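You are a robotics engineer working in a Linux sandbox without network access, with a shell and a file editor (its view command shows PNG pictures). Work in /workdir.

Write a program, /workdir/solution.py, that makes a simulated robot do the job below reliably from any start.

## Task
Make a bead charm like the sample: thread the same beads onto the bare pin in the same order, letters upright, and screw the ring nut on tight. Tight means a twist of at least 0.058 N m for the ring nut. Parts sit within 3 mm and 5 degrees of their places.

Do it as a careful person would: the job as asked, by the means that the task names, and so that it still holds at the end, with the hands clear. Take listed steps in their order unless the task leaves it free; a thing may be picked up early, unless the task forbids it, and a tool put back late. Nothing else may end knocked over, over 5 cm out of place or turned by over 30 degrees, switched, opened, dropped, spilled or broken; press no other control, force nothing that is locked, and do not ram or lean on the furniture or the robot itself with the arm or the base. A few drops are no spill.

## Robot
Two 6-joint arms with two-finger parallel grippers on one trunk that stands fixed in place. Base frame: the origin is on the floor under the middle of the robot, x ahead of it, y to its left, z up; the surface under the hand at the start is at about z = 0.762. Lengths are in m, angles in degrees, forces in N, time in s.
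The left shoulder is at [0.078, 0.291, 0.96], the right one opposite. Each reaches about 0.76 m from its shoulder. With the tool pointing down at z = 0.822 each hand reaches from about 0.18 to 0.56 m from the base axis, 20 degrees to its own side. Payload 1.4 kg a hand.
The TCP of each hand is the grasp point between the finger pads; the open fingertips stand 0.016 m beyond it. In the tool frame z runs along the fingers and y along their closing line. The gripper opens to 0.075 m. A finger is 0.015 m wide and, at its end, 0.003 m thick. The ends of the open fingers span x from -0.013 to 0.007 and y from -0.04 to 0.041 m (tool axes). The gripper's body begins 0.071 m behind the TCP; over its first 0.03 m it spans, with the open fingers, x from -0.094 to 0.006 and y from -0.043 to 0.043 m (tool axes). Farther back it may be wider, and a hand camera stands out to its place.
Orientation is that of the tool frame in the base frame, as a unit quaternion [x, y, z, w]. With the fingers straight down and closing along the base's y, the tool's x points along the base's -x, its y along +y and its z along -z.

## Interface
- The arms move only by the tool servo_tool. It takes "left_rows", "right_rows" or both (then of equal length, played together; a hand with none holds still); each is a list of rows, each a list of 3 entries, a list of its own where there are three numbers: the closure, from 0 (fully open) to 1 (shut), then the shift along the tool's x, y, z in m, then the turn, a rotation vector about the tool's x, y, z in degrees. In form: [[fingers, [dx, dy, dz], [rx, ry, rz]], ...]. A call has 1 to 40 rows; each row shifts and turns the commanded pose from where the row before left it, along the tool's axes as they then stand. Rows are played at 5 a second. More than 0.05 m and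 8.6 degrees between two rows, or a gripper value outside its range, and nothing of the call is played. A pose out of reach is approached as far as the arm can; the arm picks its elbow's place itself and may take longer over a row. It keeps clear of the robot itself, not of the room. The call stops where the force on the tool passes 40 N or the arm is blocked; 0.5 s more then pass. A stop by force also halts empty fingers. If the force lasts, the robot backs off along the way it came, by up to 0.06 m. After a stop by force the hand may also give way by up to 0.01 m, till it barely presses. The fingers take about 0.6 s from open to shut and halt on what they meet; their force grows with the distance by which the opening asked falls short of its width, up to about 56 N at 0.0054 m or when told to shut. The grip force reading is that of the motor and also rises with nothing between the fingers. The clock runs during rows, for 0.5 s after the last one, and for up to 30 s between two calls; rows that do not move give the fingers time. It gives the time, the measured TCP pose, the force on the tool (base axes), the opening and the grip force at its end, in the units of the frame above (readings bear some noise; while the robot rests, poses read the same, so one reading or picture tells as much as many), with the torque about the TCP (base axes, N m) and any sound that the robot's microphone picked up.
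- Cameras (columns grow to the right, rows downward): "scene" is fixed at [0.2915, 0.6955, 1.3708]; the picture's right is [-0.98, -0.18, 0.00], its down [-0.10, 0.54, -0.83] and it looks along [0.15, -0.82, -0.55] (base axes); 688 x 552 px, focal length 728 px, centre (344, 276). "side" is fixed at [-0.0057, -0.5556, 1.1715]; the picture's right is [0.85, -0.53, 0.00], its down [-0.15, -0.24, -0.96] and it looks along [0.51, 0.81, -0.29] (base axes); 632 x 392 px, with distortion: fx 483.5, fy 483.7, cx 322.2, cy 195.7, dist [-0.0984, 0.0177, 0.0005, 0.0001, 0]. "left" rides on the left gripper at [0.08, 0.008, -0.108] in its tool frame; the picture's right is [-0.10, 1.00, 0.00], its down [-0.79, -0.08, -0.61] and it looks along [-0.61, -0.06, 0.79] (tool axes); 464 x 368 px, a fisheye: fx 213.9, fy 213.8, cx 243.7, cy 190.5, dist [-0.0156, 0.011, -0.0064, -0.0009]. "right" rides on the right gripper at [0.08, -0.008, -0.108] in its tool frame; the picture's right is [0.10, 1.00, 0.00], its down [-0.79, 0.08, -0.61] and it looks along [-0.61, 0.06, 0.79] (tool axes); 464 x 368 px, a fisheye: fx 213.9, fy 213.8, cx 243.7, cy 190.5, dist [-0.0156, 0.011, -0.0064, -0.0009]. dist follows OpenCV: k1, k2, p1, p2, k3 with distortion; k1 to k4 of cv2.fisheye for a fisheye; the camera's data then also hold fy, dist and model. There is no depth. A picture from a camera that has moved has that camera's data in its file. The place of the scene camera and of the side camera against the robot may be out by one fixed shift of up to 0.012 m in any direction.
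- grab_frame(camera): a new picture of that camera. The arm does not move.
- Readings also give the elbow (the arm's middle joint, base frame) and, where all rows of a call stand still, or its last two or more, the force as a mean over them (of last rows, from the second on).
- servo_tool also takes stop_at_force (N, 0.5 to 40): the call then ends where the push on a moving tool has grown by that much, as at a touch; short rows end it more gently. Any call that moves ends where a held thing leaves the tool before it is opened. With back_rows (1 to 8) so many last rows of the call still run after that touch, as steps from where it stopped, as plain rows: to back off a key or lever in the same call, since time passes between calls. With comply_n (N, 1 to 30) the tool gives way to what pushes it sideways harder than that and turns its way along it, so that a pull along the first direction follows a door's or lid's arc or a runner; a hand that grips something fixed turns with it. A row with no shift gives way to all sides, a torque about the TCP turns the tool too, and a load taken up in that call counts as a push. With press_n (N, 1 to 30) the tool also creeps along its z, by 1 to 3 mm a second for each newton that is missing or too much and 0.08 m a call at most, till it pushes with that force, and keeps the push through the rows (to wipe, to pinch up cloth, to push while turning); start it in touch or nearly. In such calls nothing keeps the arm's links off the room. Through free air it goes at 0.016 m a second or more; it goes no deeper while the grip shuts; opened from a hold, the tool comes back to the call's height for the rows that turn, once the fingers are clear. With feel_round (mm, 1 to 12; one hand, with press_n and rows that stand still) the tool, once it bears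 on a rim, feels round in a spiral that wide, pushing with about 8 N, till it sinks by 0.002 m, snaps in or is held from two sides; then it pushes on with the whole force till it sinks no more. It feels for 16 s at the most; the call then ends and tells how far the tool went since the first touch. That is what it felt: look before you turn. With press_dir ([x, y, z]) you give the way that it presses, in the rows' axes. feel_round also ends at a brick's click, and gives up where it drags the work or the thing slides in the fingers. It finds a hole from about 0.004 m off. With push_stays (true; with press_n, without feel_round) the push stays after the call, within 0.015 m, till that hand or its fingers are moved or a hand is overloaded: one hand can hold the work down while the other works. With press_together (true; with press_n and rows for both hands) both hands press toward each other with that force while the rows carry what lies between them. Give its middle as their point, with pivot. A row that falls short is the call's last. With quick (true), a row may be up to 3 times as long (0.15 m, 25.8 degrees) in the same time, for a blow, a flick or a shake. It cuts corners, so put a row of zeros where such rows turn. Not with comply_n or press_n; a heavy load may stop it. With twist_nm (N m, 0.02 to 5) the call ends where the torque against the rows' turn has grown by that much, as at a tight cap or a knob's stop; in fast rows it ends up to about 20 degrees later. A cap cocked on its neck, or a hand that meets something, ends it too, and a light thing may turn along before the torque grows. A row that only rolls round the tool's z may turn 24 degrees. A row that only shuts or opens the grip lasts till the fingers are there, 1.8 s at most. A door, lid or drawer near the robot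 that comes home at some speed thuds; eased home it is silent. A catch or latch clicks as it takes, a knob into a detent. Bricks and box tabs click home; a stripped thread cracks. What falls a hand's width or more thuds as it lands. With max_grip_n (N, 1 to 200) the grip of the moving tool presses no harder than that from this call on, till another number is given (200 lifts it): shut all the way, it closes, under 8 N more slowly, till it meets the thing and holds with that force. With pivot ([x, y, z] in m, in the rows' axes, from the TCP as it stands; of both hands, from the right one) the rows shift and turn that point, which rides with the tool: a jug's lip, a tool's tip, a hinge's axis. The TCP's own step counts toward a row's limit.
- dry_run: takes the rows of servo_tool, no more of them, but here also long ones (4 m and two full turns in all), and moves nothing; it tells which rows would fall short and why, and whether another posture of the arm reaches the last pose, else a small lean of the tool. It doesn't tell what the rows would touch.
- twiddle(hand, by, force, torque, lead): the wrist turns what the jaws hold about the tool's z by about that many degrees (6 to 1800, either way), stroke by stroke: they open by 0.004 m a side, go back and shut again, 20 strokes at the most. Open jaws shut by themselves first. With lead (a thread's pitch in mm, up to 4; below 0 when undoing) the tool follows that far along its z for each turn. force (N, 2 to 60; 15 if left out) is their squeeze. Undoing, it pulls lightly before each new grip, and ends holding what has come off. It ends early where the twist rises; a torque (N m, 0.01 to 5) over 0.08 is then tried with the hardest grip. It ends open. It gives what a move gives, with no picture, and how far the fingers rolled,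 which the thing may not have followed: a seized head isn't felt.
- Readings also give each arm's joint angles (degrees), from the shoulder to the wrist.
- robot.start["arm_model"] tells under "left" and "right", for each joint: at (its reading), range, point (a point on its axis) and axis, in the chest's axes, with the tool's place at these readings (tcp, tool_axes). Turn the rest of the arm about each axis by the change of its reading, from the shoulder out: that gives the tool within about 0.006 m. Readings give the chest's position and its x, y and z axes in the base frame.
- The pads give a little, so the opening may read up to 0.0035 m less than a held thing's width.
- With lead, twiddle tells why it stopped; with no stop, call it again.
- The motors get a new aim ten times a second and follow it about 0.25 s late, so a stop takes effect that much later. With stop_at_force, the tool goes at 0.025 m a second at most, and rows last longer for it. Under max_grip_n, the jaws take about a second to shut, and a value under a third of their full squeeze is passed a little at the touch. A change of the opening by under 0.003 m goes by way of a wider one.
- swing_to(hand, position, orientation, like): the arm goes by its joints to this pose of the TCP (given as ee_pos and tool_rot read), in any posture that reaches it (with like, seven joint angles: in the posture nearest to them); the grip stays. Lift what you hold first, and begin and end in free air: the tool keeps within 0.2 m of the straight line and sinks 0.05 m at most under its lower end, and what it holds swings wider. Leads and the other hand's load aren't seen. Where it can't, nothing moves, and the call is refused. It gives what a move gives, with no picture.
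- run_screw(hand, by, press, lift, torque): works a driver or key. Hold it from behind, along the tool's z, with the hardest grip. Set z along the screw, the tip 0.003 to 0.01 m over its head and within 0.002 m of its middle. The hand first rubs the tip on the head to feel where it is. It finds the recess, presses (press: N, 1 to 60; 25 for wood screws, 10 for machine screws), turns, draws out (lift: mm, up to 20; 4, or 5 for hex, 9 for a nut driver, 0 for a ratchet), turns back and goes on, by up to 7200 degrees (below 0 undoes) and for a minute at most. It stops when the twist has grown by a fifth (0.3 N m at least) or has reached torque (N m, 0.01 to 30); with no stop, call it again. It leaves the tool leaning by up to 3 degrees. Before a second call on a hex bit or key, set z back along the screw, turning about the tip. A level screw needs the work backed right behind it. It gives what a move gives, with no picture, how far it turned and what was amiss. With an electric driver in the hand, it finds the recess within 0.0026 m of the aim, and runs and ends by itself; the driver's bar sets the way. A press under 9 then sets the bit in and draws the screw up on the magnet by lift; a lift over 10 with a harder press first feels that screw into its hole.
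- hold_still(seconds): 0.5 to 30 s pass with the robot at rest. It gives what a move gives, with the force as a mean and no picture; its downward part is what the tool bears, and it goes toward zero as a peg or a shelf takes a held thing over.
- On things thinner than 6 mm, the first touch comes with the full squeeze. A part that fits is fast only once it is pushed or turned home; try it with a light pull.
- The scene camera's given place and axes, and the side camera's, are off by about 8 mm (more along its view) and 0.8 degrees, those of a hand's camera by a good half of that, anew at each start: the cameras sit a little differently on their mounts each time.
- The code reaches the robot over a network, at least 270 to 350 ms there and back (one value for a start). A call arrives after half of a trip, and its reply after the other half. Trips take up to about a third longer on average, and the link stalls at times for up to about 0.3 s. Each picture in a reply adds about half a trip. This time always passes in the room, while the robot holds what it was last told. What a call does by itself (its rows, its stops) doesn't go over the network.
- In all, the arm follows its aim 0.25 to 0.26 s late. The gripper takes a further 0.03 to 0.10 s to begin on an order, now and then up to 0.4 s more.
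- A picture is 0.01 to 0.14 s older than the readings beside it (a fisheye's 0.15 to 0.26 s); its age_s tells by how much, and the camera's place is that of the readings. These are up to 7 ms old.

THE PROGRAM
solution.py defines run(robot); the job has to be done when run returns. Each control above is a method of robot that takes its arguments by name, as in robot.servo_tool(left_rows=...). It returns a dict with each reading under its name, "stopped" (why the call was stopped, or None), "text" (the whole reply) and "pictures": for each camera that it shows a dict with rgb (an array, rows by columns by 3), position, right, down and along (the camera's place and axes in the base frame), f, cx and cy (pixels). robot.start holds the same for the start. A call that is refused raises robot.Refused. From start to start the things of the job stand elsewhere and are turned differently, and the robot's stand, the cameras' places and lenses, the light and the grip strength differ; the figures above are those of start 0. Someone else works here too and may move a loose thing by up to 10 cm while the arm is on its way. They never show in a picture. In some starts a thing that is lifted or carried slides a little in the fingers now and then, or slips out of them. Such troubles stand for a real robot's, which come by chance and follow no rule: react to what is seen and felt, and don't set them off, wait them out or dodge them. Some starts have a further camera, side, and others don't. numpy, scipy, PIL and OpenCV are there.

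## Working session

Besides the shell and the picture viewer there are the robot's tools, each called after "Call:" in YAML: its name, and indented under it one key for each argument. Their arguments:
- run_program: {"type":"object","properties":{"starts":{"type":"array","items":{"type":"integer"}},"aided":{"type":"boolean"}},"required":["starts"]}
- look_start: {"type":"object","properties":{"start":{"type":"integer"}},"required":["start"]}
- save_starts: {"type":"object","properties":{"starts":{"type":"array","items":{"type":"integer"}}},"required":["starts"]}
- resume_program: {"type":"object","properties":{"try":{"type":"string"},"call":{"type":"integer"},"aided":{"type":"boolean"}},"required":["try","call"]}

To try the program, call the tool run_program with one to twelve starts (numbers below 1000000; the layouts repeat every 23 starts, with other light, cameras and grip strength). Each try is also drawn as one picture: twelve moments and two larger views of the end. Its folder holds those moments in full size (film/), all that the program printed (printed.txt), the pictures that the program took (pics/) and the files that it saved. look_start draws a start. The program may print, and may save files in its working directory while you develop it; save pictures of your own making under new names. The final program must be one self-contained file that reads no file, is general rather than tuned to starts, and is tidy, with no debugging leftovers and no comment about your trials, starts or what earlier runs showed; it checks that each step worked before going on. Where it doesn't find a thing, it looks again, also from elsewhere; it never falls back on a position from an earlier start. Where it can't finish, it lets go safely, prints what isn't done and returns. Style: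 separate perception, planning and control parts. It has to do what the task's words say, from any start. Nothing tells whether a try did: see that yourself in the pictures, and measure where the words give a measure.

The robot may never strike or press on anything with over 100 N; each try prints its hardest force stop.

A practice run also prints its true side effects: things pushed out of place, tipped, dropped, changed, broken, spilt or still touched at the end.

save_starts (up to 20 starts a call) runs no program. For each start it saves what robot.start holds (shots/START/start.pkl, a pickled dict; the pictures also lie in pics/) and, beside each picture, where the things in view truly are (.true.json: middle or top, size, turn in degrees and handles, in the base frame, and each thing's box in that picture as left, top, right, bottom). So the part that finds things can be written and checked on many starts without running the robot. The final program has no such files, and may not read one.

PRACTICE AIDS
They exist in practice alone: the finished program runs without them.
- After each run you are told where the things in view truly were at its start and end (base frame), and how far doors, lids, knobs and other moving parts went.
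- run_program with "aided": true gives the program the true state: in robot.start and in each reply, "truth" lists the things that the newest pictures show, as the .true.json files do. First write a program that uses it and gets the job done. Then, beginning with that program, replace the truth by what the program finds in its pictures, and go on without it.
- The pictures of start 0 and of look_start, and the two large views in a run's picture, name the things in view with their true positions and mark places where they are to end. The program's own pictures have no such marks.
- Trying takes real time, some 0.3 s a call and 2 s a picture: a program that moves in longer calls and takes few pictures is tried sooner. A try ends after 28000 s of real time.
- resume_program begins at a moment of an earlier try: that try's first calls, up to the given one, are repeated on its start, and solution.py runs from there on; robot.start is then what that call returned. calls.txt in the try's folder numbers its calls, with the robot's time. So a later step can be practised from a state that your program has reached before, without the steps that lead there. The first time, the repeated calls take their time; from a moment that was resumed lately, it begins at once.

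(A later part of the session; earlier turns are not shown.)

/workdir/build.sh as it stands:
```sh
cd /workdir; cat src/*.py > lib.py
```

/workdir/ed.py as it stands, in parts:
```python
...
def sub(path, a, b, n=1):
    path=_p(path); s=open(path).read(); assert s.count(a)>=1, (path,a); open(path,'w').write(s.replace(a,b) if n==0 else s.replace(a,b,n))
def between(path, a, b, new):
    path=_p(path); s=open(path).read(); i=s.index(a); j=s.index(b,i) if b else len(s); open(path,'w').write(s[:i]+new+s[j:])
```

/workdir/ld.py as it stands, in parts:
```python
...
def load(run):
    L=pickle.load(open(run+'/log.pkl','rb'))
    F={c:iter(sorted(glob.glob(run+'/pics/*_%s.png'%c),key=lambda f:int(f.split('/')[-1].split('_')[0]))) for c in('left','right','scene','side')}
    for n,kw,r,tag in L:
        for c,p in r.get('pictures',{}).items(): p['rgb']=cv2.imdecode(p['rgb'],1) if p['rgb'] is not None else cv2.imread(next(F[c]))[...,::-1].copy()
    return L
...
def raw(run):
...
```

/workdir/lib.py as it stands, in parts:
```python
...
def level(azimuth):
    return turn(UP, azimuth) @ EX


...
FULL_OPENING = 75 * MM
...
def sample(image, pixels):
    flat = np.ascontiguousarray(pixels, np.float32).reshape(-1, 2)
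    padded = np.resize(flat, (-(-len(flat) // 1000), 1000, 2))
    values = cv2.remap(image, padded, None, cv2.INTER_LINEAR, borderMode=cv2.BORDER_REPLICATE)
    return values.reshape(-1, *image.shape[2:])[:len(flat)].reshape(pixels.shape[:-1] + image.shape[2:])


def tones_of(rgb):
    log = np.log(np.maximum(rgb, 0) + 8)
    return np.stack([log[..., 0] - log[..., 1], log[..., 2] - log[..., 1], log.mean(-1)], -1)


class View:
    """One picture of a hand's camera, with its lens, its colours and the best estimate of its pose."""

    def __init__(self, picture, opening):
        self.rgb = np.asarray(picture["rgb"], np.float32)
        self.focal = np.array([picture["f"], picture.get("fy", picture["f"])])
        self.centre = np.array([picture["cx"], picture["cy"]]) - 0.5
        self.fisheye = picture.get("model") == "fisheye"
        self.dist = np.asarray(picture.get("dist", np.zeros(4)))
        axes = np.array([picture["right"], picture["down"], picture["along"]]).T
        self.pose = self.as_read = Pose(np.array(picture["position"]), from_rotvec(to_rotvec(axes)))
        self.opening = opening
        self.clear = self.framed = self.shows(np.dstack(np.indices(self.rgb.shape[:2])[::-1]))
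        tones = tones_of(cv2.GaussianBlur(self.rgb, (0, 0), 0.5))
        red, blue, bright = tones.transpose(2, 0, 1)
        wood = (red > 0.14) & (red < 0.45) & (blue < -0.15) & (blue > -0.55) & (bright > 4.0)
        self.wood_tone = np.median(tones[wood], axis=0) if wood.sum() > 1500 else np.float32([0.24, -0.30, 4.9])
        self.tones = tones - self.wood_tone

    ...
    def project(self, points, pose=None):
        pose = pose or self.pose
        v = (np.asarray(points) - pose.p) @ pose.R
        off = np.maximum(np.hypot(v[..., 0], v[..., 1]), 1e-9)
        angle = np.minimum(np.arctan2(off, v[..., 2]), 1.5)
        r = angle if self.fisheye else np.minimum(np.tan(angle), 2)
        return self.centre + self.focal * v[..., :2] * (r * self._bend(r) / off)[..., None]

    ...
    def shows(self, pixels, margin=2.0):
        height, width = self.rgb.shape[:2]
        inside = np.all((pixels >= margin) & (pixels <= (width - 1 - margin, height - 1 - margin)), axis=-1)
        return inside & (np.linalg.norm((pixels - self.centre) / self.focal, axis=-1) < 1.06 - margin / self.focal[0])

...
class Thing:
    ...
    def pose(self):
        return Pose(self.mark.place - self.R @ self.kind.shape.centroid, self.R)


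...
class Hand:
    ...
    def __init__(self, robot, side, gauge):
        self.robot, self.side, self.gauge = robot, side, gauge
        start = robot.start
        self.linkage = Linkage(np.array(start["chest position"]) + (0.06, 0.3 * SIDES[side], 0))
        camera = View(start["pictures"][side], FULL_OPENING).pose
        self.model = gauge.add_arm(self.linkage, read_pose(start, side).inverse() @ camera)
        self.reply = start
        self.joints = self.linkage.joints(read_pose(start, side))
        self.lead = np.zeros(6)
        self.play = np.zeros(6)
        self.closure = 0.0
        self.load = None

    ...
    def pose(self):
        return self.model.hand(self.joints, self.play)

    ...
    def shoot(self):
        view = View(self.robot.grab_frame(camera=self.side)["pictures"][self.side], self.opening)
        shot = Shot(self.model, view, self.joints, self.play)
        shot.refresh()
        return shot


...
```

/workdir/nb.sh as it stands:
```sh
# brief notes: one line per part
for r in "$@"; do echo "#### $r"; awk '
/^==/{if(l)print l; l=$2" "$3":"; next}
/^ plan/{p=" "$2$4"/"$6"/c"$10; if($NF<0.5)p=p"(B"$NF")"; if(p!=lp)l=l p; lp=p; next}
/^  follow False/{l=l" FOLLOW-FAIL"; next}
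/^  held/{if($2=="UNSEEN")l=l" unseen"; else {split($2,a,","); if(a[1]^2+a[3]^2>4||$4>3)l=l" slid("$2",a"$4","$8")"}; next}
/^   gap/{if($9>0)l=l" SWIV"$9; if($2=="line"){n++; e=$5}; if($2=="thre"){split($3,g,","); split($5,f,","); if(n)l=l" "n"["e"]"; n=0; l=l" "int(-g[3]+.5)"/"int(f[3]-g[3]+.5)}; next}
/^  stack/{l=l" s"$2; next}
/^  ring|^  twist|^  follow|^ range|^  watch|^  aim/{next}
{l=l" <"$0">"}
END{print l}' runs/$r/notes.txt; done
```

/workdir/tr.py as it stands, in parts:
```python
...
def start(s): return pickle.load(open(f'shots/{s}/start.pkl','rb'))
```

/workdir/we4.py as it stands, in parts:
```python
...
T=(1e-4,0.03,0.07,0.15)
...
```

```bash
cd /workdir; cat > g1.py <<'E'
import cv2,numpy as np,glob
fs=['runs/028_start37/pics/%s.png'%n for n in ('020_right','025_right','030_right','003_left','009_left','014_left')]
ims=[cv2.imread(f) for f in fs]
top=np.hstack(ims[:3]); g=np.clip(top.astype(float)*3.2,0,255).astype(np.uint8)
cv2.imwrite('t_dark.png',np.vstack([top,g,np.hstack(ims[3:])]))
for im in ims: print(np.percentile(im.reshape(-1,3),[0,1,5,25,50,75,95,99,100],axis=0)[:,::-1].T.tolist())
E
python3 g1.py
```

```text
[[0.0, 0.0, 0.0, 10.0, 27.0, 42.0, 53.0, 71.0, 97.0], [0.0, 0.0, 0.0, 9.0, 24.0, 34.0, 50.0, 61.0, 95.0], [0.0, 0.0, 0.0, 7.0, 18.0, 27.0, 44.0, 63.0, 93.0]]
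[[0.0, 0.0, 0.0, 12.0, 30.0, 38.0, 77.0, 81.0, 88.0], [0.0, 0.0, 0.0, 10.0, 24.0, 31.0, 75.0, 78.0, 86.0], [0.0, 0.0, 0.0, 7.0, 16.0, 27.0, 73.0, 76.0, 85.0]]
[[0.0, 0.0, 0.0, 8.0, 30.0, 38.0, 79.0, 82.0, 94.0], [0.0, 0.0, 0.0, 7.0, 25.0, 30.0, 76.0, 79.0, 92.0], [0.0, 0.0, 0.0, 6.0, 17.0, 26.0, 74.0, 77.0, 91.0]]
[[0.0, 0.0, 0.0, 57.0, 139.0, 179.0, 254.0, 255.0, 255.0], [0.0, 0.0, 0.0, 56.0, 126.0, 157.0, 229.0, 239.0, 255.0], [0.0, 0.0, 0.0, 54.0, 97.0, 150.0, 250.0, 255.0, 255.0]]
[[0.0, 0.0, 0.0, 72.0, 151.0, 172.0, 255.0, 255.0, 255.0], [0.0, 0.0, 0.0, 68.0, 128.0, 152.0, 254.0, 255.0, 255.0], [0.0, 0.0, 0.0, 63.0, 99.0, 141.0, 254.0, 255.0, 255.0]]
[[0.0, 0.0, 0.0, 70.0, 143.0, 164.0, 255.0, 255.0, 255.0], [0.0, 0.0, 0.0, 65.0, 120.0, 156.0, 255.0, 255.0, 255.0], [0.0, 0.0, 0.0, 59.0, 99.0, 144.0, 255.0, 255.0, 255.0]]
```

View /workdir/t_dark.png

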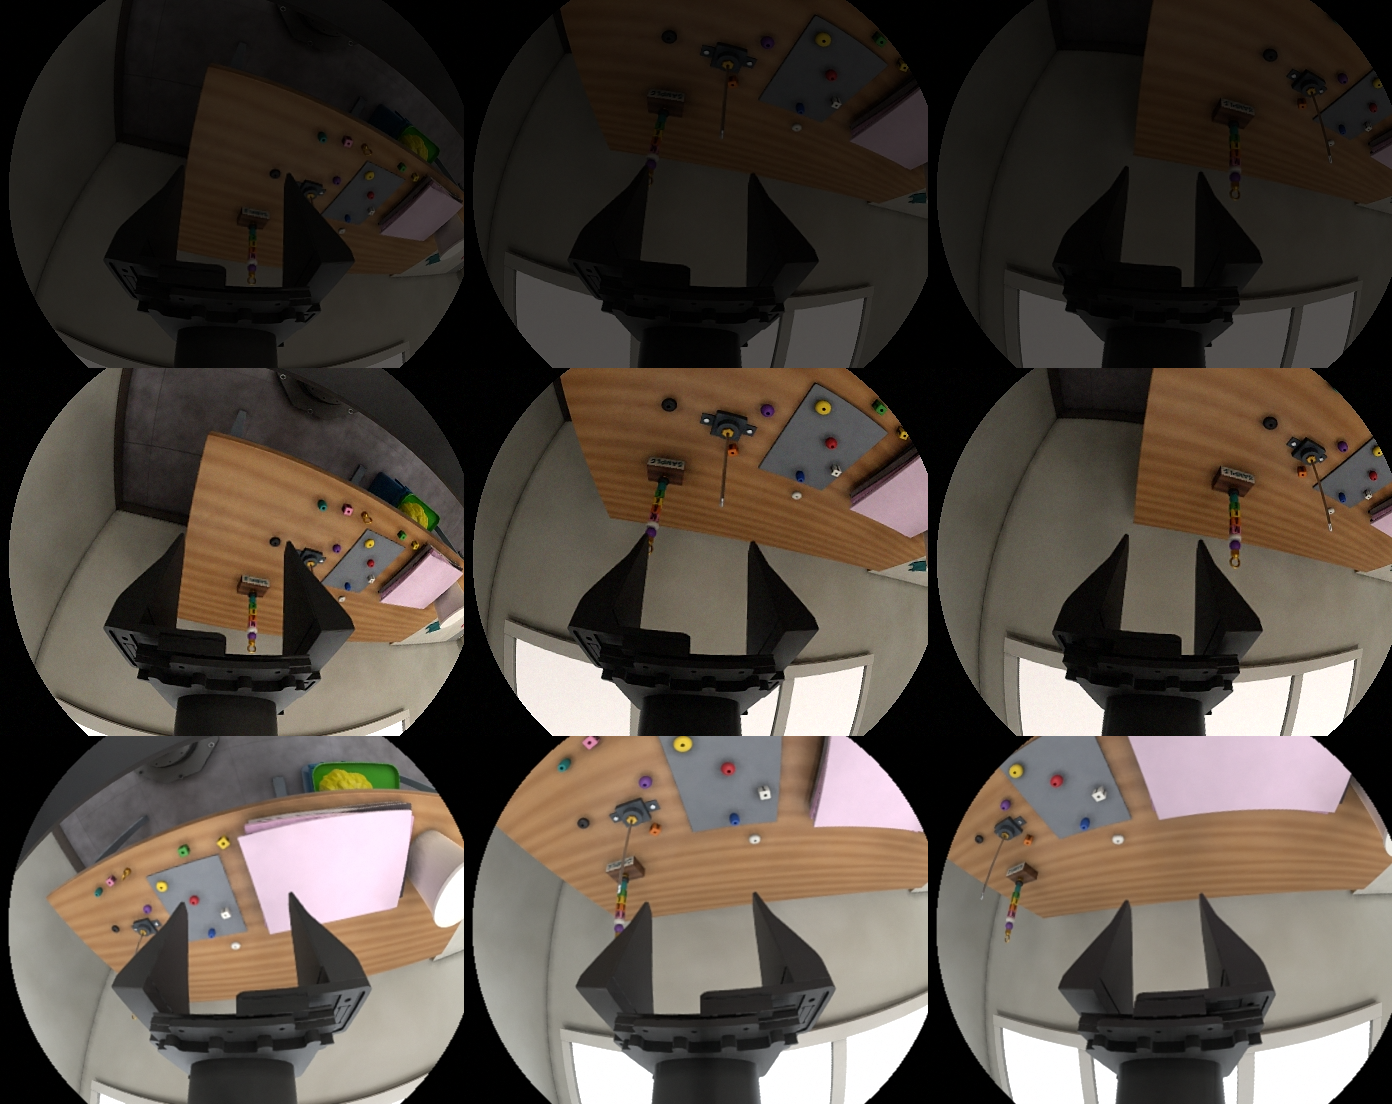

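```bash
cd /workdir; ls shots/37/pics; python3 -c "
import json
t=json.load(open('shots/37/pics/000_right.true.json'))
print(json.dumps(t)[:1500])
"; cat ld.py | head -40
```

```text
000_left.json
000_left.png
000_left.true.json
000_right.json
000_right.png
000_right.true.json
000_scene.json
000_scene.png
000_scene.true.json
000_side.json
000_side.png
000_side.true.json
{"time_s": 0.0, "things": [{"name": "black disc bead", "centre": [0.49, -0.149, 0.768], "size": [0.026, 0.025, 0.012], "yaw": -110.0, "tilt": 0, "foot_top_z": [0.762, 0.774], "box": [192, 184, 203, 194]}, {"name": "teal barrel bead", "centre": [0.36, -0.1, 0.773], "size": [0.019, 0.018, 0.022], "yaw": -94.0, "tilt": 0, "foot_top_z": [0.762, 0.784], "box": [219, 136, 230, 148]}, {"name": "green letter bead", "centre": [0.343, 0.156, 0.771], "size": [0.018, 0.018, 0.018], "yaw": 92.0, "tilt": 0, "foot_top_z": [0.762, 0.78], "box": [342, 150, 355, 162]}, {"name": "yellow letter bead", "centre": [0.349, 0.233, 0.771], "size": [0.018, 0.018, 0.018], "yaw": -156.0, "tilt": 0, "foot_top_z": [0.762, 0.78], "box": [370, 158, 381, 171]}, {"name": "orange letter bead", "centre": [0.562, -0.022, 0.771], "size": [0.018, 0.018, 0.018], "yaw": -144.0, "tilt": 0, "foot_top_z": [0.762, 0.78], "box": [244, 214, 253, 224]}, {"name": "pink letter bead", "centre": [0.347, -0.042, 0.771], "size": [0.018, 0.018, 0.018], "yaw": -168.0, "tilt": 0, "foot_top_z": [0.762, 0.78], "box": [250, 134, 261, 145]}, {"name": "white disc bead", "centre": [0.643, 0.169, 0.768], "size": [0.026, 0.025, 0.012], "yaw": -37.0, "tilt": 0, "foot_top_z": [0.762, 0.774]}, {"name": "purple round bead", "centre": [0.453, 0.002, 0.771], "size": [0.022, 0.021, 0.019], "yaw": 55.0, "tilt": 0, "foot_top_z": [0.762, 0.781], "box": [262, 181, 273, 192]}, {"name":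 "ring nut", "centre": [0.344, 0.011, 0.779], "size": [0.023, 0.016,
import glob,pickle,cv2,numpy as np
def load(run):
    L=pickle.load(open(run+'/log.pkl','rb'))
    F={c:iter(sorted(glob.glob(run+'/pics/*_%s.png'%c),key=lambda f:int(f.split('/')[-1].split('_')[0]))) for c in('left','right','scene','side')}
    for n,kw,r,tag in L:
        for c,p in r.get('pictures',{}).items(): p['rgb']=cv2.imdecode(p['rgb'],1) if p['rgb'] is not None else cv2.imread(next(F[c]))[...,::-1].copy()
    return L
import glob
from lib import *
np.set_printoptions(precision=2,suppress=True,linewidth=170)
RUNS=sorted(glob.glob('runs/005_*')+glob.glob('runs/006_*'),key=lambda r:int(r.split('start')[1]))
def raw(run):
    "start reply, [(side, picture, last reply, tag, truth)]"
    L=load(run); last=L[0][2]; out=[]; T={t['name']:t for t in last.get('truth',[])}
    for n,kw,r,tag in L[1:]:
        if 'left_ee_pos' in r: last=r
        for t in r.get('truth',[]) or []: T[t['name']]=t
        for c,p in r.get('pictures',{}).items(): out.append((c,p,last,tag,dict(T)))
    return L[0][2],out
```

```bash
cd /workdir; cat > cs2.py <<'E'
import sys,pickle,glob,json,cv2,numpy as np
from lib import *
np.set_printoptions(precision=2,suppress=True,linewidth=170)
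S=sorted(int(d.split('/')[1]) for d in glob.glob('shots/*')); A=[];N=[]
for s in S:
    st=pickle.load(open('shots/%d/start.pkl'%s,'rb'))
    for c in('left','right'):
        rgb=np.array(st['pictures'][c]['rgb']).astype(np.float32)
        T=json.load(open('shots/%d/pics/000_%s.true.json'%(s,c)))['things']
        if s==37 and c=='right': print([t['name'] for t in T])
        b=cv2.GaussianBlur(rgb,(0,0),1.2); L=np.log(b+2); r,bl=L[...,0]-L[...,1],L[...,2]-L[...,1]
        w=(r-bl>0.35)&(r>0.08)&(r<0.6)&(b[...,1]>15)
        wood=np.median(b[w],0)
        v=View(st['pictures'][c],0.075)
        bd=[t for t in T if 'board' in t['name'] or 'mat' in t['name'] or 'tray' in t['name']]
        board=np.full(3,np.nan)
        if bd and 'box' in bd[0]:
            t=bd[0]; pts=np.array(t['centre'])+np.mgrid[-.03:.031:.005,-.03:.031:.005,0:1].reshape(3,-1).T
            px=v.project(pts); ok=v.shows(px)
            if ok.sum()>50:
                col=sample(b,px[ok]); k=(col[:,1]>0.5*wood[1])&(np.log((col[:,0]+2)/(col[:,2]+2))<0.25)
                if k.sum()>40: board=np.median(col[k],0)
        g=135/wood[1]
        tw,tb=tones_of(wood*g),tones_of(board*g)
        A.append(np.r_[wood[1],tw[:2],tw[0]-tw[1],tb-tw,np.percentile(rgb.max(-1),99.9)]);N.append((s,c[0]))
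A=np.array(A); print(np.nanpercentile(A,[0,2,10,50,90,98,100],axis=0)); ok=~np.isnan(A[:,4]); print(ok.sum())
print(np.corrcoef(A[ok].T))
for i in np.argsort(A[:,0])[:8]: print(N[i],A[i])
for i in np.argsort(-A[:,3])[:8]: print(N[i],A[i])
for i in np.argsort(A[:,3])[:8]: print(N[i],A[i])
E
python3 cs2.py
```

```text
['black disc bead', 'teal barrel bead', 'green letter bead', 'yellow letter bead', 'orange letter bead', 'pink letter bead', 'white disc bead', 'purple round bead', 'ring nut', 'yellow disc bead', 'red round bead', 'charm pin', 'bead board', 'white letter bead', 'blue barrel bead', 'folder']
[[ 42.06   0.16  -0.4    0.39  -0.29   0.27  -0.16  83.  ]
 [105.72   0.18  -0.36   0.42  -0.28   0.29  -0.13 189.58]
 [116.     0.2   -0.34   0.47  -0.27   0.32  -0.06 220.  ]
 [135.52   0.24  -0.31   0.55  -0.26   0.35   0.   249.  ]
 [157.12   0.28  -0.26   0.61  -0.24   0.37   0.06 255.  ]
 [169.96   0.31  -0.24   0.67  -0.17   0.37   0.09 255.  ]
 [204.41   0.33  -0.21   0.72  -0.14   0.41   0.11 255.  ]]
186
[[ 1.   -0.4   0.34 -0.41  0.41 -0.61  0.01  0.66]
 [-0.4   1.   -0.65  0.9  -0.29  0.33  0.2  -0.14]
 [ 0.34 -0.65  1.   -0.92  0.21 -0.38 -0.08  0.21]
 [-0.41  0.9  -0.92  1.   -0.28  0.39  0.15 -0.19]
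 [ 0.41 -0.29  0.21 -0.28  1.   -0.74 -0.39 -0.12]
 [-0.61  0.33 -0.38  0.39 -0.74  1.    0.19 -0.14]
 [ 0.01  0.2  -0.08  0.15 -0.39  0.19  1.    0.24]
 [ 0.66 -0.14  0.21 -0.19 -0.12 -0.14  0.24  1.  ]]
(37, 'r') [42.06  0.3  -0.4   0.7  -0.27  0.41  0.02 83.  ]
(1001, 'l') [ 75.77   0.26  -0.32   0.58  -0.28   0.4   -0.04 146.  ]
(1032, 'l') [ 94.42   0.27  -0.3    0.58    nan    nan    nan 194.  ]
(1080, 'l') [102.13   0.32  -0.37   0.69    nan    nan    nan 229.  ]
(1070, 'l') [103.65   0.25  -0.33   0.59  -0.28   0.37  -0.09 206.  ]
(22, 'l') [104.85   0.26  -0.27   0.53  -0.28   0.37   0.   216.  ]
(1040, 'l') [106.34   0.28  -0.31   0.59  -0.27   0.36  -0.02 217.  ]
(1055, 'l') [106.91   0.27  -0.33   0.6     nan    nan    nan 217.  ]
(1002, 'l') [113.31   0.31  -0.4    0.72  -0.28   0.36   0.01 240.  ]
(37, 'r') [42.06  0.3  -0.4   0.7  -0.27  0.41  0.02 83.  ]
(1080, 'l') [102.13   0.32  -0.37   0.69    nan    nan    nan 229.  ]
(1078, 'l') [115.29   0.32  -0.36   0.68    nan    nan    nan 254.  ]
(1004, 'l') [113.62   0.33  -0.35   0.68    nan    nan    nan 255.  ]
(1030, 'l') [127.28   0.3   -0.36   0.67  -0.27   0.36   0.08 255.  ]
(35, 'l') [130.35   0.29  -0.38   0.67  -0.27   0.36  -0.03 255.  ]
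(22, 'r') [130.33   0.33  -0.33   0.67  -0.25   0.33   0.04 255.  ]
(1019, 'r') [160.9    0.19  -0.21   0.39    nan    nan    nan 226.  ]
(1056, 'r') [204.41   0.16  -0.24   0.4     nan    nan    nan 255.  ]
(1045, 'r') [147.65   0.17  -0.23   0.4   -0.25   0.34   0.01 255.  ]
(1095, 'r') [146.32   0.17  -0.24   0.41  -0.21   0.34  -0.07 255.  ]
(1015, 'r') [121.36   0.19  -0.22   0.41    nan    nan    nan 236.  ]
(33, 'r') [146.93   0.19  -0.23   0.42  -0.25   0.33  -0.03 255.  ]
(1062, 'r') [150.45   0.18  -0.25   0.42    nan    nan    nan 212.  ]
(21, 'r') [158.86   0.17  -0.26   0.43    nan    nan    nan 255.  ]
```

```bash
cd /workdir; cp -r src src_v5; cp lib.py lib_v5.py; cat > e1.py <<'E'
from ed import *
sub('20_view.py','''class View:
    """One picture of a hand's camera, with its lens, its colours and the best estimate of its pose."""

    def __init__(self, picture, opening):
        self.rgb = np.asarray(picture["rgb"], np.float32)
''','''def table_colour(picture):
    """The colour in which a camera shows the wooden table top, which is the warmest large thing in the picture."""
    rgb = cv2.GaussianBlur(np.asarray(picture["rgb"], np.float32), (0, 0), 1.2)
    warmth = (rgb[..., 0] + 8) / (rgb[..., 2] + 8)
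    return np.median(rgb[warmth >= np.percentile(warmth, 80)], axis=0)


class View:
    """One picture of a hand's camera, with its lens, its colours and the best estimate of its pose."""
    TABLE_GREEN = 135

    def __init__(self, picture, opening, table):
        """The picture is brightened or dimmed so that the table's colour comes out at the usual level."""
        gain = np.float32(self.TABLE_GREEN / (table[1] + 1))
        self.rgb = gain * np.asarray(picture["rgb"], np.float32)
''')
between('20_view.py','''        tones = tones_of(cv2.GaussianBlur(self.rgb, (0, 0), 0.5))''','''        self.tones = tones - self.wood_tone''','''        tones, usual = tones_of(cv2.GaussianBlur(self.rgb, (0, 0), 0.5)), tones_of(gain * table)
        wood = np.all(np.abs(tones - usual) < (0.1, 0.15, 0.8), axis=-1)
        self.wood_tone = np.median(tones[wood], axis=0) if wood.sum() > 1500 else usual
''')
sub('50_control.py','''        camera = View(start["pictures"][side], FULL_OPENING).pose
''','''        self.table_colour = table_colour(start["pictures"][side])
        camera = View(start["pictures"][side], FULL_OPENING, self.table_colour).pose
''')
sub('50_control.py','''["pictures"][self.side], self.opening)''','''["pictures"][self.side], self.opening, self.table_colour)''')
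E
python3 e1.py; sh build.sh; cat > g2.py <<'E'
import sys,pickle,glob,numpy as np,lib,lib_v5
from ld import raw
np.set_printoptions(precision=3,suppress=True,linewidth=170)
S=sorted(int(d.split('/')[1]) for d in glob.glob('shots/*')); A=[];N=[]
for s in S:
    st=pickle.load(open('shots/%d/start.pkl'%s,'rb'))
    for c in('left','right'):
        p=st['pictures'][c]; t=lib.table_colour(p); v=lib.View(p,.075,t); o=lib_v5.View(p,.075); g=135/(t[1]+1)
        orgb=np.exp(o.wood_tone[2]+np.array([2*o.wood_tone[0]-o.wood_tone[1],-o.wood_tone[0]-o.wood_tone[1],2*o.wood_tone[1]-o.wood_tone[0]])/3)-8
        A.append(np.r_[g,lib.tones_of(g*t)-v.wood_tone,v.wood_tone-lib.tones_of(g*orgb),v.wood_tone]);N.append((s,c[0]))
A=np.array(A); print(np.percentile(A,[0,2,10,50,90,98,100],axis=0))
for k in (1,3,4,5,6): 
    for i in np.argsort(-np.abs(A[:,k]))[:3]: print(k,N[i],A[i])
for run in sorted(glob.glob('runs/028_*')):
    st,out=raw(run); B=[]
    for c,p,last,tag,T in out[::7]:
        if c not in('left','right'): continue
        t=lib.table_colour(st['pictures'][c]); v=lib.View(p,.075,t); o=lib_v5.View(p,.075); g=135/(t[1]+1)
        orgb=np.exp(o.wood_tone[2]+np.array([2*o.wood_tone[0]-o.wood_tone[1],-o.wood_tone[0]-o.wood_tone[1],2*o.wood_tone[1]-o.wood_tone[0]])/3)-8
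        B.append(np.r_[v.wood_tone-lib.tones_of(g*orgb),v.wood_tone-lib.tones_of(g*t)])
    B=np.array(B); print(run,len(B),B.min(0),B.max(0))
E
python3 g2.py
```

```text
[[ 0.744 -0.061 -0.031 -0.327 -0.008 -0.05  -0.135  0.151 -0.396  4.911]
 [ 0.798 -0.021 -0.019 -0.034 -0.002 -0.002 -0.002  0.172 -0.36   4.92 ]
 [ 0.859 -0.003 -0.015 -0.017 -0.001 -0.001 -0.001  0.202 -0.336  4.928]
 [ 0.992  0.003 -0.01  -0.006  0.    -0.     0.001  0.24  -0.3    4.941]
 [ 1.157  0.006 -0.002 -0.001  0.001  0.001  0.003  0.272 -0.258  4.954]
 [ 1.265  0.009  0.002  0.001  0.001  0.004  0.004  0.302 -0.228  4.968]
 [ 3.157  0.011  0.058  0.004  0.025  0.013  0.014  0.331 -0.192  5.255]]
1 (11, 'r') [ 0.994 -0.061 -0.012 -0.077 -0.002  0.004  0.006  0.23  -0.253  5.   ]
1 (21, 'r') [ 1.194 -0.056  0.058 -0.327 -0.005  0.007 -0.005  0.168 -0.251  5.255]
1 (8, 'l') [ 1.004 -0.041 -0.001 -0.028 -0.001  0.     0.001  0.216 -0.312  4.938]
3 (21, 'r') [ 1.194 -0.056  0.058 -0.327 -0.005  0.007 -0.005  0.168 -0.251  5.255]
3 (1056, 'r') [ 0.794 -0.03  -0.031 -0.202 -0.008  0.01   0.014  0.151 -0.231  5.112]
3 (11, 'r') [ 0.994 -0.061 -0.012 -0.077 -0.002  0.004  0.006  0.23  -0.253  5.   ]
4 (37, 'r') [ 3.157  0.001 -0.019 -0.027  0.025 -0.05  -0.135  0.295 -0.386  4.932]
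4 (1056, 'r') [ 0.794 -0.03  -0.031 -0.202 -0.008  0.01   0.014  0.151 -0.231  5.112]
4 (1095, 'r') [ 0.902 -0.002 -0.02  -0.011 -0.008  0.013  0.008  0.162 -0.207  4.945]
5 (37, 'r') [ 3.157  0.001 -0.019 -0.027  0.025 -0.05  -0.135  0.295 -0.386  4.932]
5 (1095, 'r') [ 0.902 -0.002 -0.02  -0.011 -0.008  0.013  0.008  0.162 -0.207  4.945]
5 (1056, 'r') [ 0.794 -0.03  -0.031 -0.202 -0.008  0.01   0.014  0.151 -0.231  5.112]
6 (37, 'r') [ 3.157  0.001 -0.019 -0.027  0.025 -0.05  -0.135  0.295 -0.386  4.932]
6 (1056, 'r') [ 0.794 -0.03  -0.031 -0.202 -0.008  0.01   0.014  0.151 -0.231  5.112]
6 (1095, 'r') [ 0.902 -0.002 -0.02  -0.011 -0.008  0.013  0.008  0.162 -0.207  4.945]
runs/028_start24 40 [-0.001 -0.001 -0.    -0.002 -0.01  -0.469] [ 0.     0.003  0.006  0.034  0.04  -0.202]
runs/028_start31 54 [-0.    -0.     0.    -0.006 -0.019 -0.479] [ 0.     0.001  0.002  0.03   0.056 -0.066]
runs/028_start32 33 [-0.003 -0.005 -0.017 -0.017 -0.018 -0.479] [ 0.006  0.004  0.04   0.029  0.092 -0.057]
runs/028_start33 41 [-0.004  0.    -0.001 -0.001 -0.007 -0.518] [-0.     0.005  0.009  0.046  0.042 -0.203]
runs/028_start34 34 [-0.    -0.001  0.001 -0.018 -0.025 -0.426] [0.001 0.    0.005 0.032 0.058 0.032]
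runs/028_start36 35 [-0.001 -0.    -0.001 -0.001 -0.021 -0.402] [-0.     0.004  0.003  0.03   0.024 -0.12 ]
runs/028_start37 2 [ 0.    -0.117 -1.424  0.031 -0.026 -0.321] [ 0.087 -0.     0.001  0.039 -0.008 -0.191]
runs/028_start39 31 [-0.002 -0.001  0.    -0.008  0.001 -0.481] [ 0.     0.004  0.009  0.024  0.057 -0.078]
runs/028_start41 29 [-0.014  0.     0.    -0.021 -0.003 -0.491] [-0.     0.005  0.023  0.02   0.071 -0.14 ]
runs/028_start42 33 [-0.003 -0.    -0.    -0.012 -0.009 -0.477] [ 0.     0.003  0.003  0.023  0.052 -0.021]
runs/028_start43 32 [-0.001  0.    -0.    -0.021 -0.023 -0.265] [-0.     0.001  0.003  0.017  0.05   0.027]
runs/028_start44 48 [-0.004 -0.004 -0.004 -0.01  -0.018 -0.443] [ 0.002  0.009  0.005  0.031  0.059 -0.079]
```

```bash
cd /workdir; sed -i 's/np.percentile(warmth, 80)/np.percentile(warmth, 92)/; s/< (0.1, 0.15, 0.8), axis=-1)/< (0.12, 0.17, 1.0), axis=-1)/' src/20_view.py; sh build.sh; python3 g2.py; python3 -c "
import cv2,numpy as np
cv2.imwrite('t_w.png',np.hstack([cv2.imread('shots/%s/pics/000_%s.png'%a) for a in ((21,'right'),(1056,'right'),(11,'right'))]))"
```

```text
[[ 0.658 -0.008 -0.075 -0.094 -0.008 -0.057 -0.142  0.149 -0.397  4.917]
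 [ 0.819 -0.002 -0.057 -0.074 -0.002 -0.002 -0.002  0.172 -0.36   4.923]
 [ 0.881  0.007 -0.047 -0.062 -0.001 -0.002 -0.001  0.203 -0.337  4.938]
 [ 1.016  0.015 -0.037 -0.039  0.    -0.     0.     0.24  -0.3    4.966]
 [ 1.181  0.021 -0.028 -0.013  0.001  0.001  0.002  0.273 -0.258  4.994]
 [ 1.305  0.025 -0.022 -0.003  0.001  0.004  0.003  0.302 -0.226  5.01 ]
 [ 3.251  0.028 -0.016  0.006  0.028  0.012  0.012  0.332 -0.192  5.032]]
1 (1016, 'r') [ 1.119  0.028 -0.031 -0.053 -0.     0.001 -0.001  0.194 -0.259  4.986]
1 (1011, 'r') [ 1.134  0.027 -0.044 -0.077  0.    -0.     0.001  0.257 -0.311  5.008]
1 (1057, 'r') [ 1.126  0.027 -0.039 -0.06  -0.002  0.003  0.003  0.17  -0.259  4.981]
3 (1034, 'r') [ 1.067  0.02  -0.044 -0.094  0.    -0.     0.     0.242 -0.296  5.024]
3 (1012, 'r') [ 1.031  0.015 -0.049 -0.086 -0.     0.    -0.001  0.239 -0.267  5.021]
3 (22, 'r') [ 1.096  0.024 -0.038 -0.081  0.001 -0.001  0.001  0.332 -0.33   5.032]
4 (37, 'r') [ 3.251  0.011 -0.075 -0.065  0.028 -0.057 -0.142  0.299 -0.394  4.952]
4 (1056, 'r') [ 0.658  0.005 -0.017 -0.006 -0.008  0.011  0.012  0.149 -0.227  4.934]
4 (1095, 'r') [ 0.94   0.014 -0.064 -0.06  -0.007  0.012  0.009  0.163 -0.208  4.984]
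5 (37, 'r') [ 3.251  0.011 -0.075 -0.065  0.028 -0.057 -0.142  0.299 -0.394  4.952]
5 (1095, 'r') [ 0.94   0.014 -0.064 -0.06  -0.007  0.012  0.009  0.163 -0.208  4.984]
5 (1056, 'r') [ 0.658  0.005 -0.017 -0.006 -0.008  0.011  0.012  0.149 -0.227  4.934]
6 (37, 'r') [ 3.251  0.011 -0.075 -0.065  0.028 -0.057 -0.142  0.299 -0.394  4.952]
6 (1056, 'r') [ 0.658  0.005 -0.017 -0.006 -0.008  0.011  0.012  0.149 -0.227  4.934]
6 (1095, 'r') [ 0.94   0.014 -0.064 -0.06  -0.007  0.012  0.009  0.163 -0.208  4.984]
runs/028_start24 40 [-0.001 -0.001 -0.002 -0.015  0.017 -0.426] [ 0.     0.003  0.003  0.015  0.064 -0.167]
runs/028_start31 54 [-0.    -0.001 -0.002 -0.017  0.016 -0.476] [ 0.     0.     0.002  0.018  0.09  -0.052]
runs/028_start32 33 [-0.001 -0.032 -0.096 -0.025  0.005 -0.588] [ 0.011  0.002  0.001  0.01   0.115 -0.03 ]
runs/028_start33 41 [-0.004  0.    -0.003 -0.016  0.02  -0.498] [-0.     0.005  0.004  0.032  0.071 -0.182]
runs/028_start34 34 [ 0.    -0.002 -0.    -0.027  0.022 -0.412] [ 0.001 -0.     0.003  0.018  0.091  0.061]
runs/028_start36 35 [-0.001  0.    -0.002 -0.012  0.006 -0.384] [ 0.     0.004  0.001  0.021  0.053 -0.101]
runs/028_start37 2 [ 0.    -0.127 -1.443  0.018  0.021 -0.294] [ 0.092 -0.001  0.001  0.031  0.027 -0.194]
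runs/028_start39 31 [-0.002 -0.    -0.003 -0.024  0.019 -0.457] [ 0.001  0.003  0.007  0.008  0.08  -0.013]
runs/028_start41 29 [-0.003  0.    -0.003 -0.029  0.024 -0.495] [-0.     0.005  0.02   0.011  0.096 -0.121]
runs/028_start42 33 [-0.002 -0.    -0.002 -0.03   0.015 -0.452] [0.    0.002 0.001 0.009 0.083 0.035]
runs/028_start43 32 [-0.     0.    -0.002 -0.026  0.004 -0.244] [-0.     0.001 -0.     0.005  0.075  0.034]
runs/028_start44 48 [-0.001 -0.011 -0.045 -0.028  0.03  -0.472] [ 0.005  0.002  0.006  0.007  0.1   -0.058]
```

View /workdir/t_w.png

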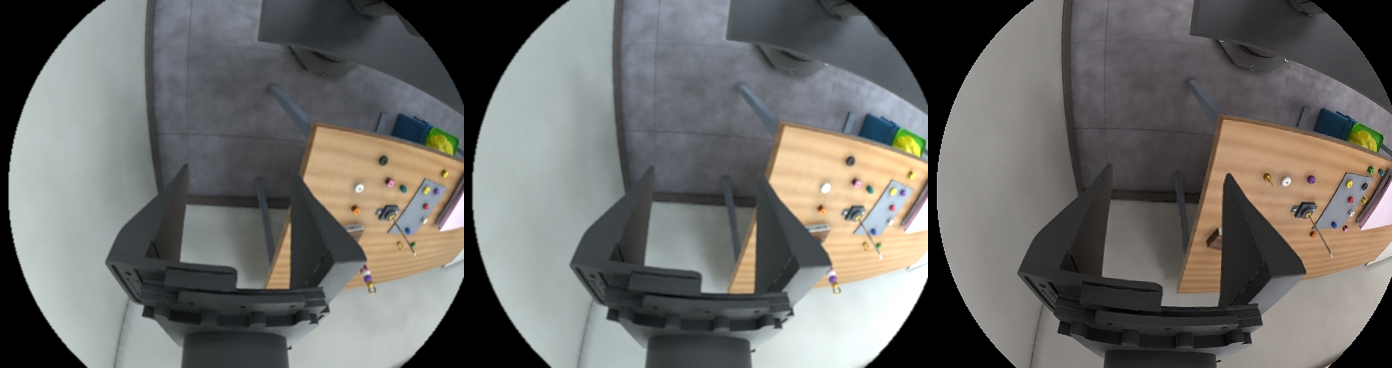

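```bash
cd /workdir; cat > e1.py <<'E'
from ed import *
sub('20_view.py','''        """The picture is brightened or dimmed so that the table's colour comes out at the usual level."""
        gain = np.float32(self.TABLE_GREEN / (table[1] + 1))
''','''        """A camera that shows the table too dark has its picture brightened."""
        gain = np.float32(max(self.TABLE_GREEN / (table[1] + 1), 1))
''')
sub('20_view.py','TABLE_GREEN = 135','TABLE_GREEN = 130')
E
python3 e1.py; sh build.sh
cat >> ld.py <<'E'
import lib as _lib
_View=_lib.View
class View(_View):
    def __init__(s,p,o,t=None): super().__init__(p,o,table_colour(p) if t is None else t)
E
cat dev/trace.py; grep -n "pink" runs/028_start44/notes.txt | head -5; sh nb.sh runs/028_start44 | cut -c1-900 | grep pink;  sh nb.sh runs/028_start31 | cut -c1-900 | grep black
```

```text
import time as _time, traceback as _tb
_f = open('notes.txt', 'w')
TAP = None; JOB = None; _stack = []
def _fmt(x):
    if isinstance(x, np.ndarray): return ','.join('%.1f' % v for v in x.ravel())
    if isinstance(x, (float, np.floating)): return '%.2f' % x
    return str(x)
def say(*a): print(*map(_fmt, a), file=_f, flush=True)
def now(): return max(r.get('t', 0) for _, _, r, _ in TAP.log[-3:])
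def tru(kind):
    t = TAP.truth.get(str(kind)); return t
def tc(kind):
    t = tru(kind); return np.array(t['centre']) if t else np.full(3, np.nan)
def tys(kind):
    t = tru(kind); return 'y%.0f t%.0f' % (t['yaw'], t['tilt']) if t else ''
def ttip(): return np.r_[tc('charm pin')[:2], PIN_TIP_Z]
def tilt_of(R): return np.degrees(np.arccos(np.clip(R[2, 2], -1, 1)))
def wrapfn(owner, name, after=None, before=None, tag=False):
    f = owner[name] if isinstance(owner, dict) else getattr(owner, name)
    def g(*a, **k):
        if tag: _stack.append(name); TAP.tag = '/'.join(_stack)
        if before: before(*a, **k)
        try: r = f(*a, **k)
        except (Setback, Unfinished) as e:
            if not getattr(e, 'told', 0): say('!!', name, type(e).__name__, e); e.told = 1
            raise
        finally:
            if tag: _stack.pop(); TAP.tag = '/'.join(_stack)
        if after: after(r, *a, **k)
        return r
    if isinstance(owner, dict): owner[name] = g
    else: setattr(owner, name, g)
G = globals()
def _surveyed(r, job):
    sc = job.scene; say('survey t', now(), 'tip', (sc.tip.place - ttip())[:2] * 1e3, ''.join(k.letter or k.colour[0] for k in job.order), 'things', len(sc.things), 'missing', [str(k) for k in job.order + [RING_NUT] if not sc.find(k)])
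def _grasp(g, arms, sc, th, like=None, un=()):
    say(' plan', 'LR'[arms.index(g.arm)], 'az %.0f lean %.0f%s eff %.0f cost %.1f' % (azimuth_of(g.pose), np.degrees(np.arcsin(g.pose.axis @ level(azimuth_of(g.pose)))), ('r%.0f' % np.degrees(np.arcsin(g.pose.R[2, 1])) if abs(g.pose.R[2, 1]) > .01 else '') + '*' * (not g.is_square), lean_against(right_way_up(th.kind.shape, g.pose.inverse() @ th.pose).axis), g.cost), 'at', th.pose.p * 1e3, 'err', (th.pose.p - tc(th.kind)) * 1e3, 'y%.0f t%.0f' % (heading(th.R[:, 0]), tilt_of(th.R)), '/', tys(th.kind), 'B', th.belief)
_last = {}
def _held(r, shot, kind, inside, doubt=False):
    m = _fits[1]; P = shot.hand @ r
    if r is inside or norm(r.p - inside.p) > 1.2 * MM or angle_between(r.axis, inside.axis) > 3 or doubt:
        say('  held', 'UNSEEN' if r is inside else (r.p - inside.p) * 1e3, 'turn %.0f t%.0f' % (angle_between(r.axis, inside.axis), tilt_of(P.R)), '/', tys(kind), 'B', m.gain, 'cost', np.array([f.cost for f in _fits[1:]]).round(), 'op', shot.view.opening * 1e3)
_fits = []
wrapfn(Patch, 'refine', lambda r, *a, **k: _fits.append(r))
def _relerr(job, hand):
    "believed minus true place of the load against the tip: depth, side, up"
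    ld = hand.load; e = ((hand.pose @ ld.inside).p - job.scene.tip.place) - (tc(ld.kind) - ttip())
    return turn(UP, -azimuth_of(hand.pose)) @ e * 1e3
DATA = []
def npics(): return sum(len(e[2].get('pictures', {})) for e in TAP.log[1:])
def _pose(P): return (P.p.copy(), P.R.copy())
def _premeasure(w, view, shot, seen, kind, inside):
    DATA.append(dict(kind=(BEADS + [RING_NUT]).index(kind), pic=npics() - 1, back=_last['back'], wcam=_pose(w.backdrop.pose), hcam=_pose(shot.view.pose), hand=_pose(shot.hand), mount=_pose(shot.arm.mount), wmount=_pose(_last['wmount']),
        inside=_pose(inside), tip=w.tip.copy(), aim=w.aim.copy(), knows=w.knows_height, seen=seen.copy(), lost=seen is w.aim, opening=shot.view.opening, truth=tru(kind), pin=tru('charm pin')))
wrapfn(Watch, 'measure', before=_premeasure)
def _measure(r, job, hand, watch, shot=None):
    k = hand.load.kind; Z = turn(UP, -azimuth_of(hand.pose)); d = DATA[-1]; ins = hand.load.inside
    true = tc(k) + hand.pose.R @ ins.R @ k.shape.foot - ttip()
    say('   gap', _stack[-1][:4], Z @ r * 1e3, 'err', Z @ (r - true) * 1e3, 'slide %.1f swiv %.0f' % (norm(ins.p - d['inside'][0]) * 1e3, angle_between(ins.axis, d['inside'][1][:, 2])), 't%.0f' % tilt_of(hand.pose.R @ ins.R), tys(k), 'pin t%.0f' % tru('charm pin')['tilt'], 'LOST' * d['lost'], 'n', len(TAP.log))
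def _posted(w, job, hand, skip):
    _last.update(back=npics() - 1, wmount=job.other(hand).model.mount); v = w.backdrop.pose.p - w.tip
    say('  watch d %.0f aside %.0f' % (norm(v) * 1e3, wrap(heading(-v) - azimuth_of(hand.pose))), 'off', (w.tip - job.scene.tip.place) * 1e3, 'clar', _last.get('tip', 0))
def _ring(r, job, hand, lean, az, guess, sure): say('  ring az %.0f guess %.0f+-%.0f ring %.0f' % (az, guess % 180, 0 if sure else 90, r % 180), '/ %.0f' % (tru(RING_NUT)['yaw'] % 180 if tru(RING_NUT) else -1), 'z', job.scene.nut_height * 1e3, tc(RING_NUT)[2] * 1e3, 'B', _last['track'].belief)
def _twist(r, job, hand, by, speed, tq): say('  twist by %.0f' % by, 'end %.0f' % azimuth_of(hand.pose), 'op', _last['op'], hand.opening * 1e3, 'F', hand.reply[hand.side + '_grasp_force'], (r or '')[:70][28:])
wrapfn(Job, 'survey', _surveyed, tag=True)
wrapfn(Job, 'add', before=lambda job, k: say('==', k, 't', now(), 'cpu %.0f' % _time.process_time()))
for _n in ('approach', 'pick', 'line_up', 'hover', 'is_on_pin', 'thread', 'drop_bead', 'start_nut', 'tighten', 'check_charm', 'travel', 'check_load'): wrapfn(Job, _n, tag=_n not in ('travel', 'check_load'))
for _n in ('set_down', 'recover', 'look_at', 'sweep', 'jog', 'confirm'): wrapfn(Job, _n, before=lambda *a, n=_n: 'survey' in _stack[:1] and n == 'sweep' or say(' >', n), tag=True)
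wrapfn(G, 'plan_grasp', _grasp)
def _route(r, arm, ob, start, goal, op, load=None):
    path = np.vstack([np.linspace(a, b, 30) for a, b in zip([start] + r, r)]); g = np.minimum(*[x[:, 0] for x in ob.arm_gaps(arm, path, op, load)])
    if g.min() < min(0.025, 0.8 * g[0], 0.8 * g[-1]): say('  ROUTE', len(r), np.array([g[0], g.min(), g[-1]]) * 1e3)
wrapfn(G, 'plan_route', _route)
wrapfn(G, 'track', lambda r, *a, **k: _last.update(track=r))
wrapfn(G, 'find_pin_tip', lambda r, *a, **k: _last.update(tip=r[1]))
wrapfn(G, 'see_held', _held, lambda *a, **k: _fits.clear())
wrapfn(G, 'stack_evidence', lambda r, v, k, f: say('  stack', r, 'true z', tc(k)[2] * 1e3, tys(k)))
wrapfn(G, 'read_stack', lambda r, *a: say(' read', ''.join(k.letter or k.colour[0] for k in r[0]), r[1]))
wrapfn(G, 'plan_strokes', lambda r, *a: say(' range', np.array(r)))
wrapfn(Scene, 'inspect', lambda r, sc, shot, th: th in sc.things or say(' gone'))
wrapfn(Scene, 'follow_up', lambda r, sc, shot, th: say('  follow', r, 'err', (th.pose.p - tc(th.kind)) * 1e3, 'y%.0f t%.0f' % (heading(th.R[:, 0]), tilt_of(th.R)), 'B', _last['track'].belief))
wrapfn(Hand, 'ease_off', before=lambda h: h.bears_down and say('  TOUCH', h.reply[h.side + '_contact_force'][2]))
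wrapfn(HoleSearch, 'best', lambda r, s: say('  aim', np.array([norm(r) * 1e3])))
wrapfn(Job, 'measure', _measure)
wrapfn(Job, 'post_watch', _posted, tag=True)
wrapfn(Job, 'face_ring', _ring, tag=True)
wrapfn(Job, 'twist', _twist, before=lambda job, hand, *a: _last.update(op=hand.opening * 1e3))
_run = run
def run(robot):
    global TAP
    TAP = Tap(robot)
    try: _run(TAP)
    except Exception as e: say('EXC', repr(e) if 'call cap' in repr(e) else _tb.format_exc()[-700:]); print('EXC', repr(e)[:100])
    finally: say('end t', now(), 'calls', len(TAP.log), 'cpu %.0f' % _time.process_time()); TAP.save(); _pickle.dump(DATA, open('data.pkl', 'wb'))
106:== pink letter bead t 530.40 cpu 128awk: fatal: cannot open file `runs/runs/028_start44/notes.txt' for reading: No such file or directory
awk: fatal: cannot open file `runs/runs/028_start31/notes.txt' for reading: No such file or directory
```

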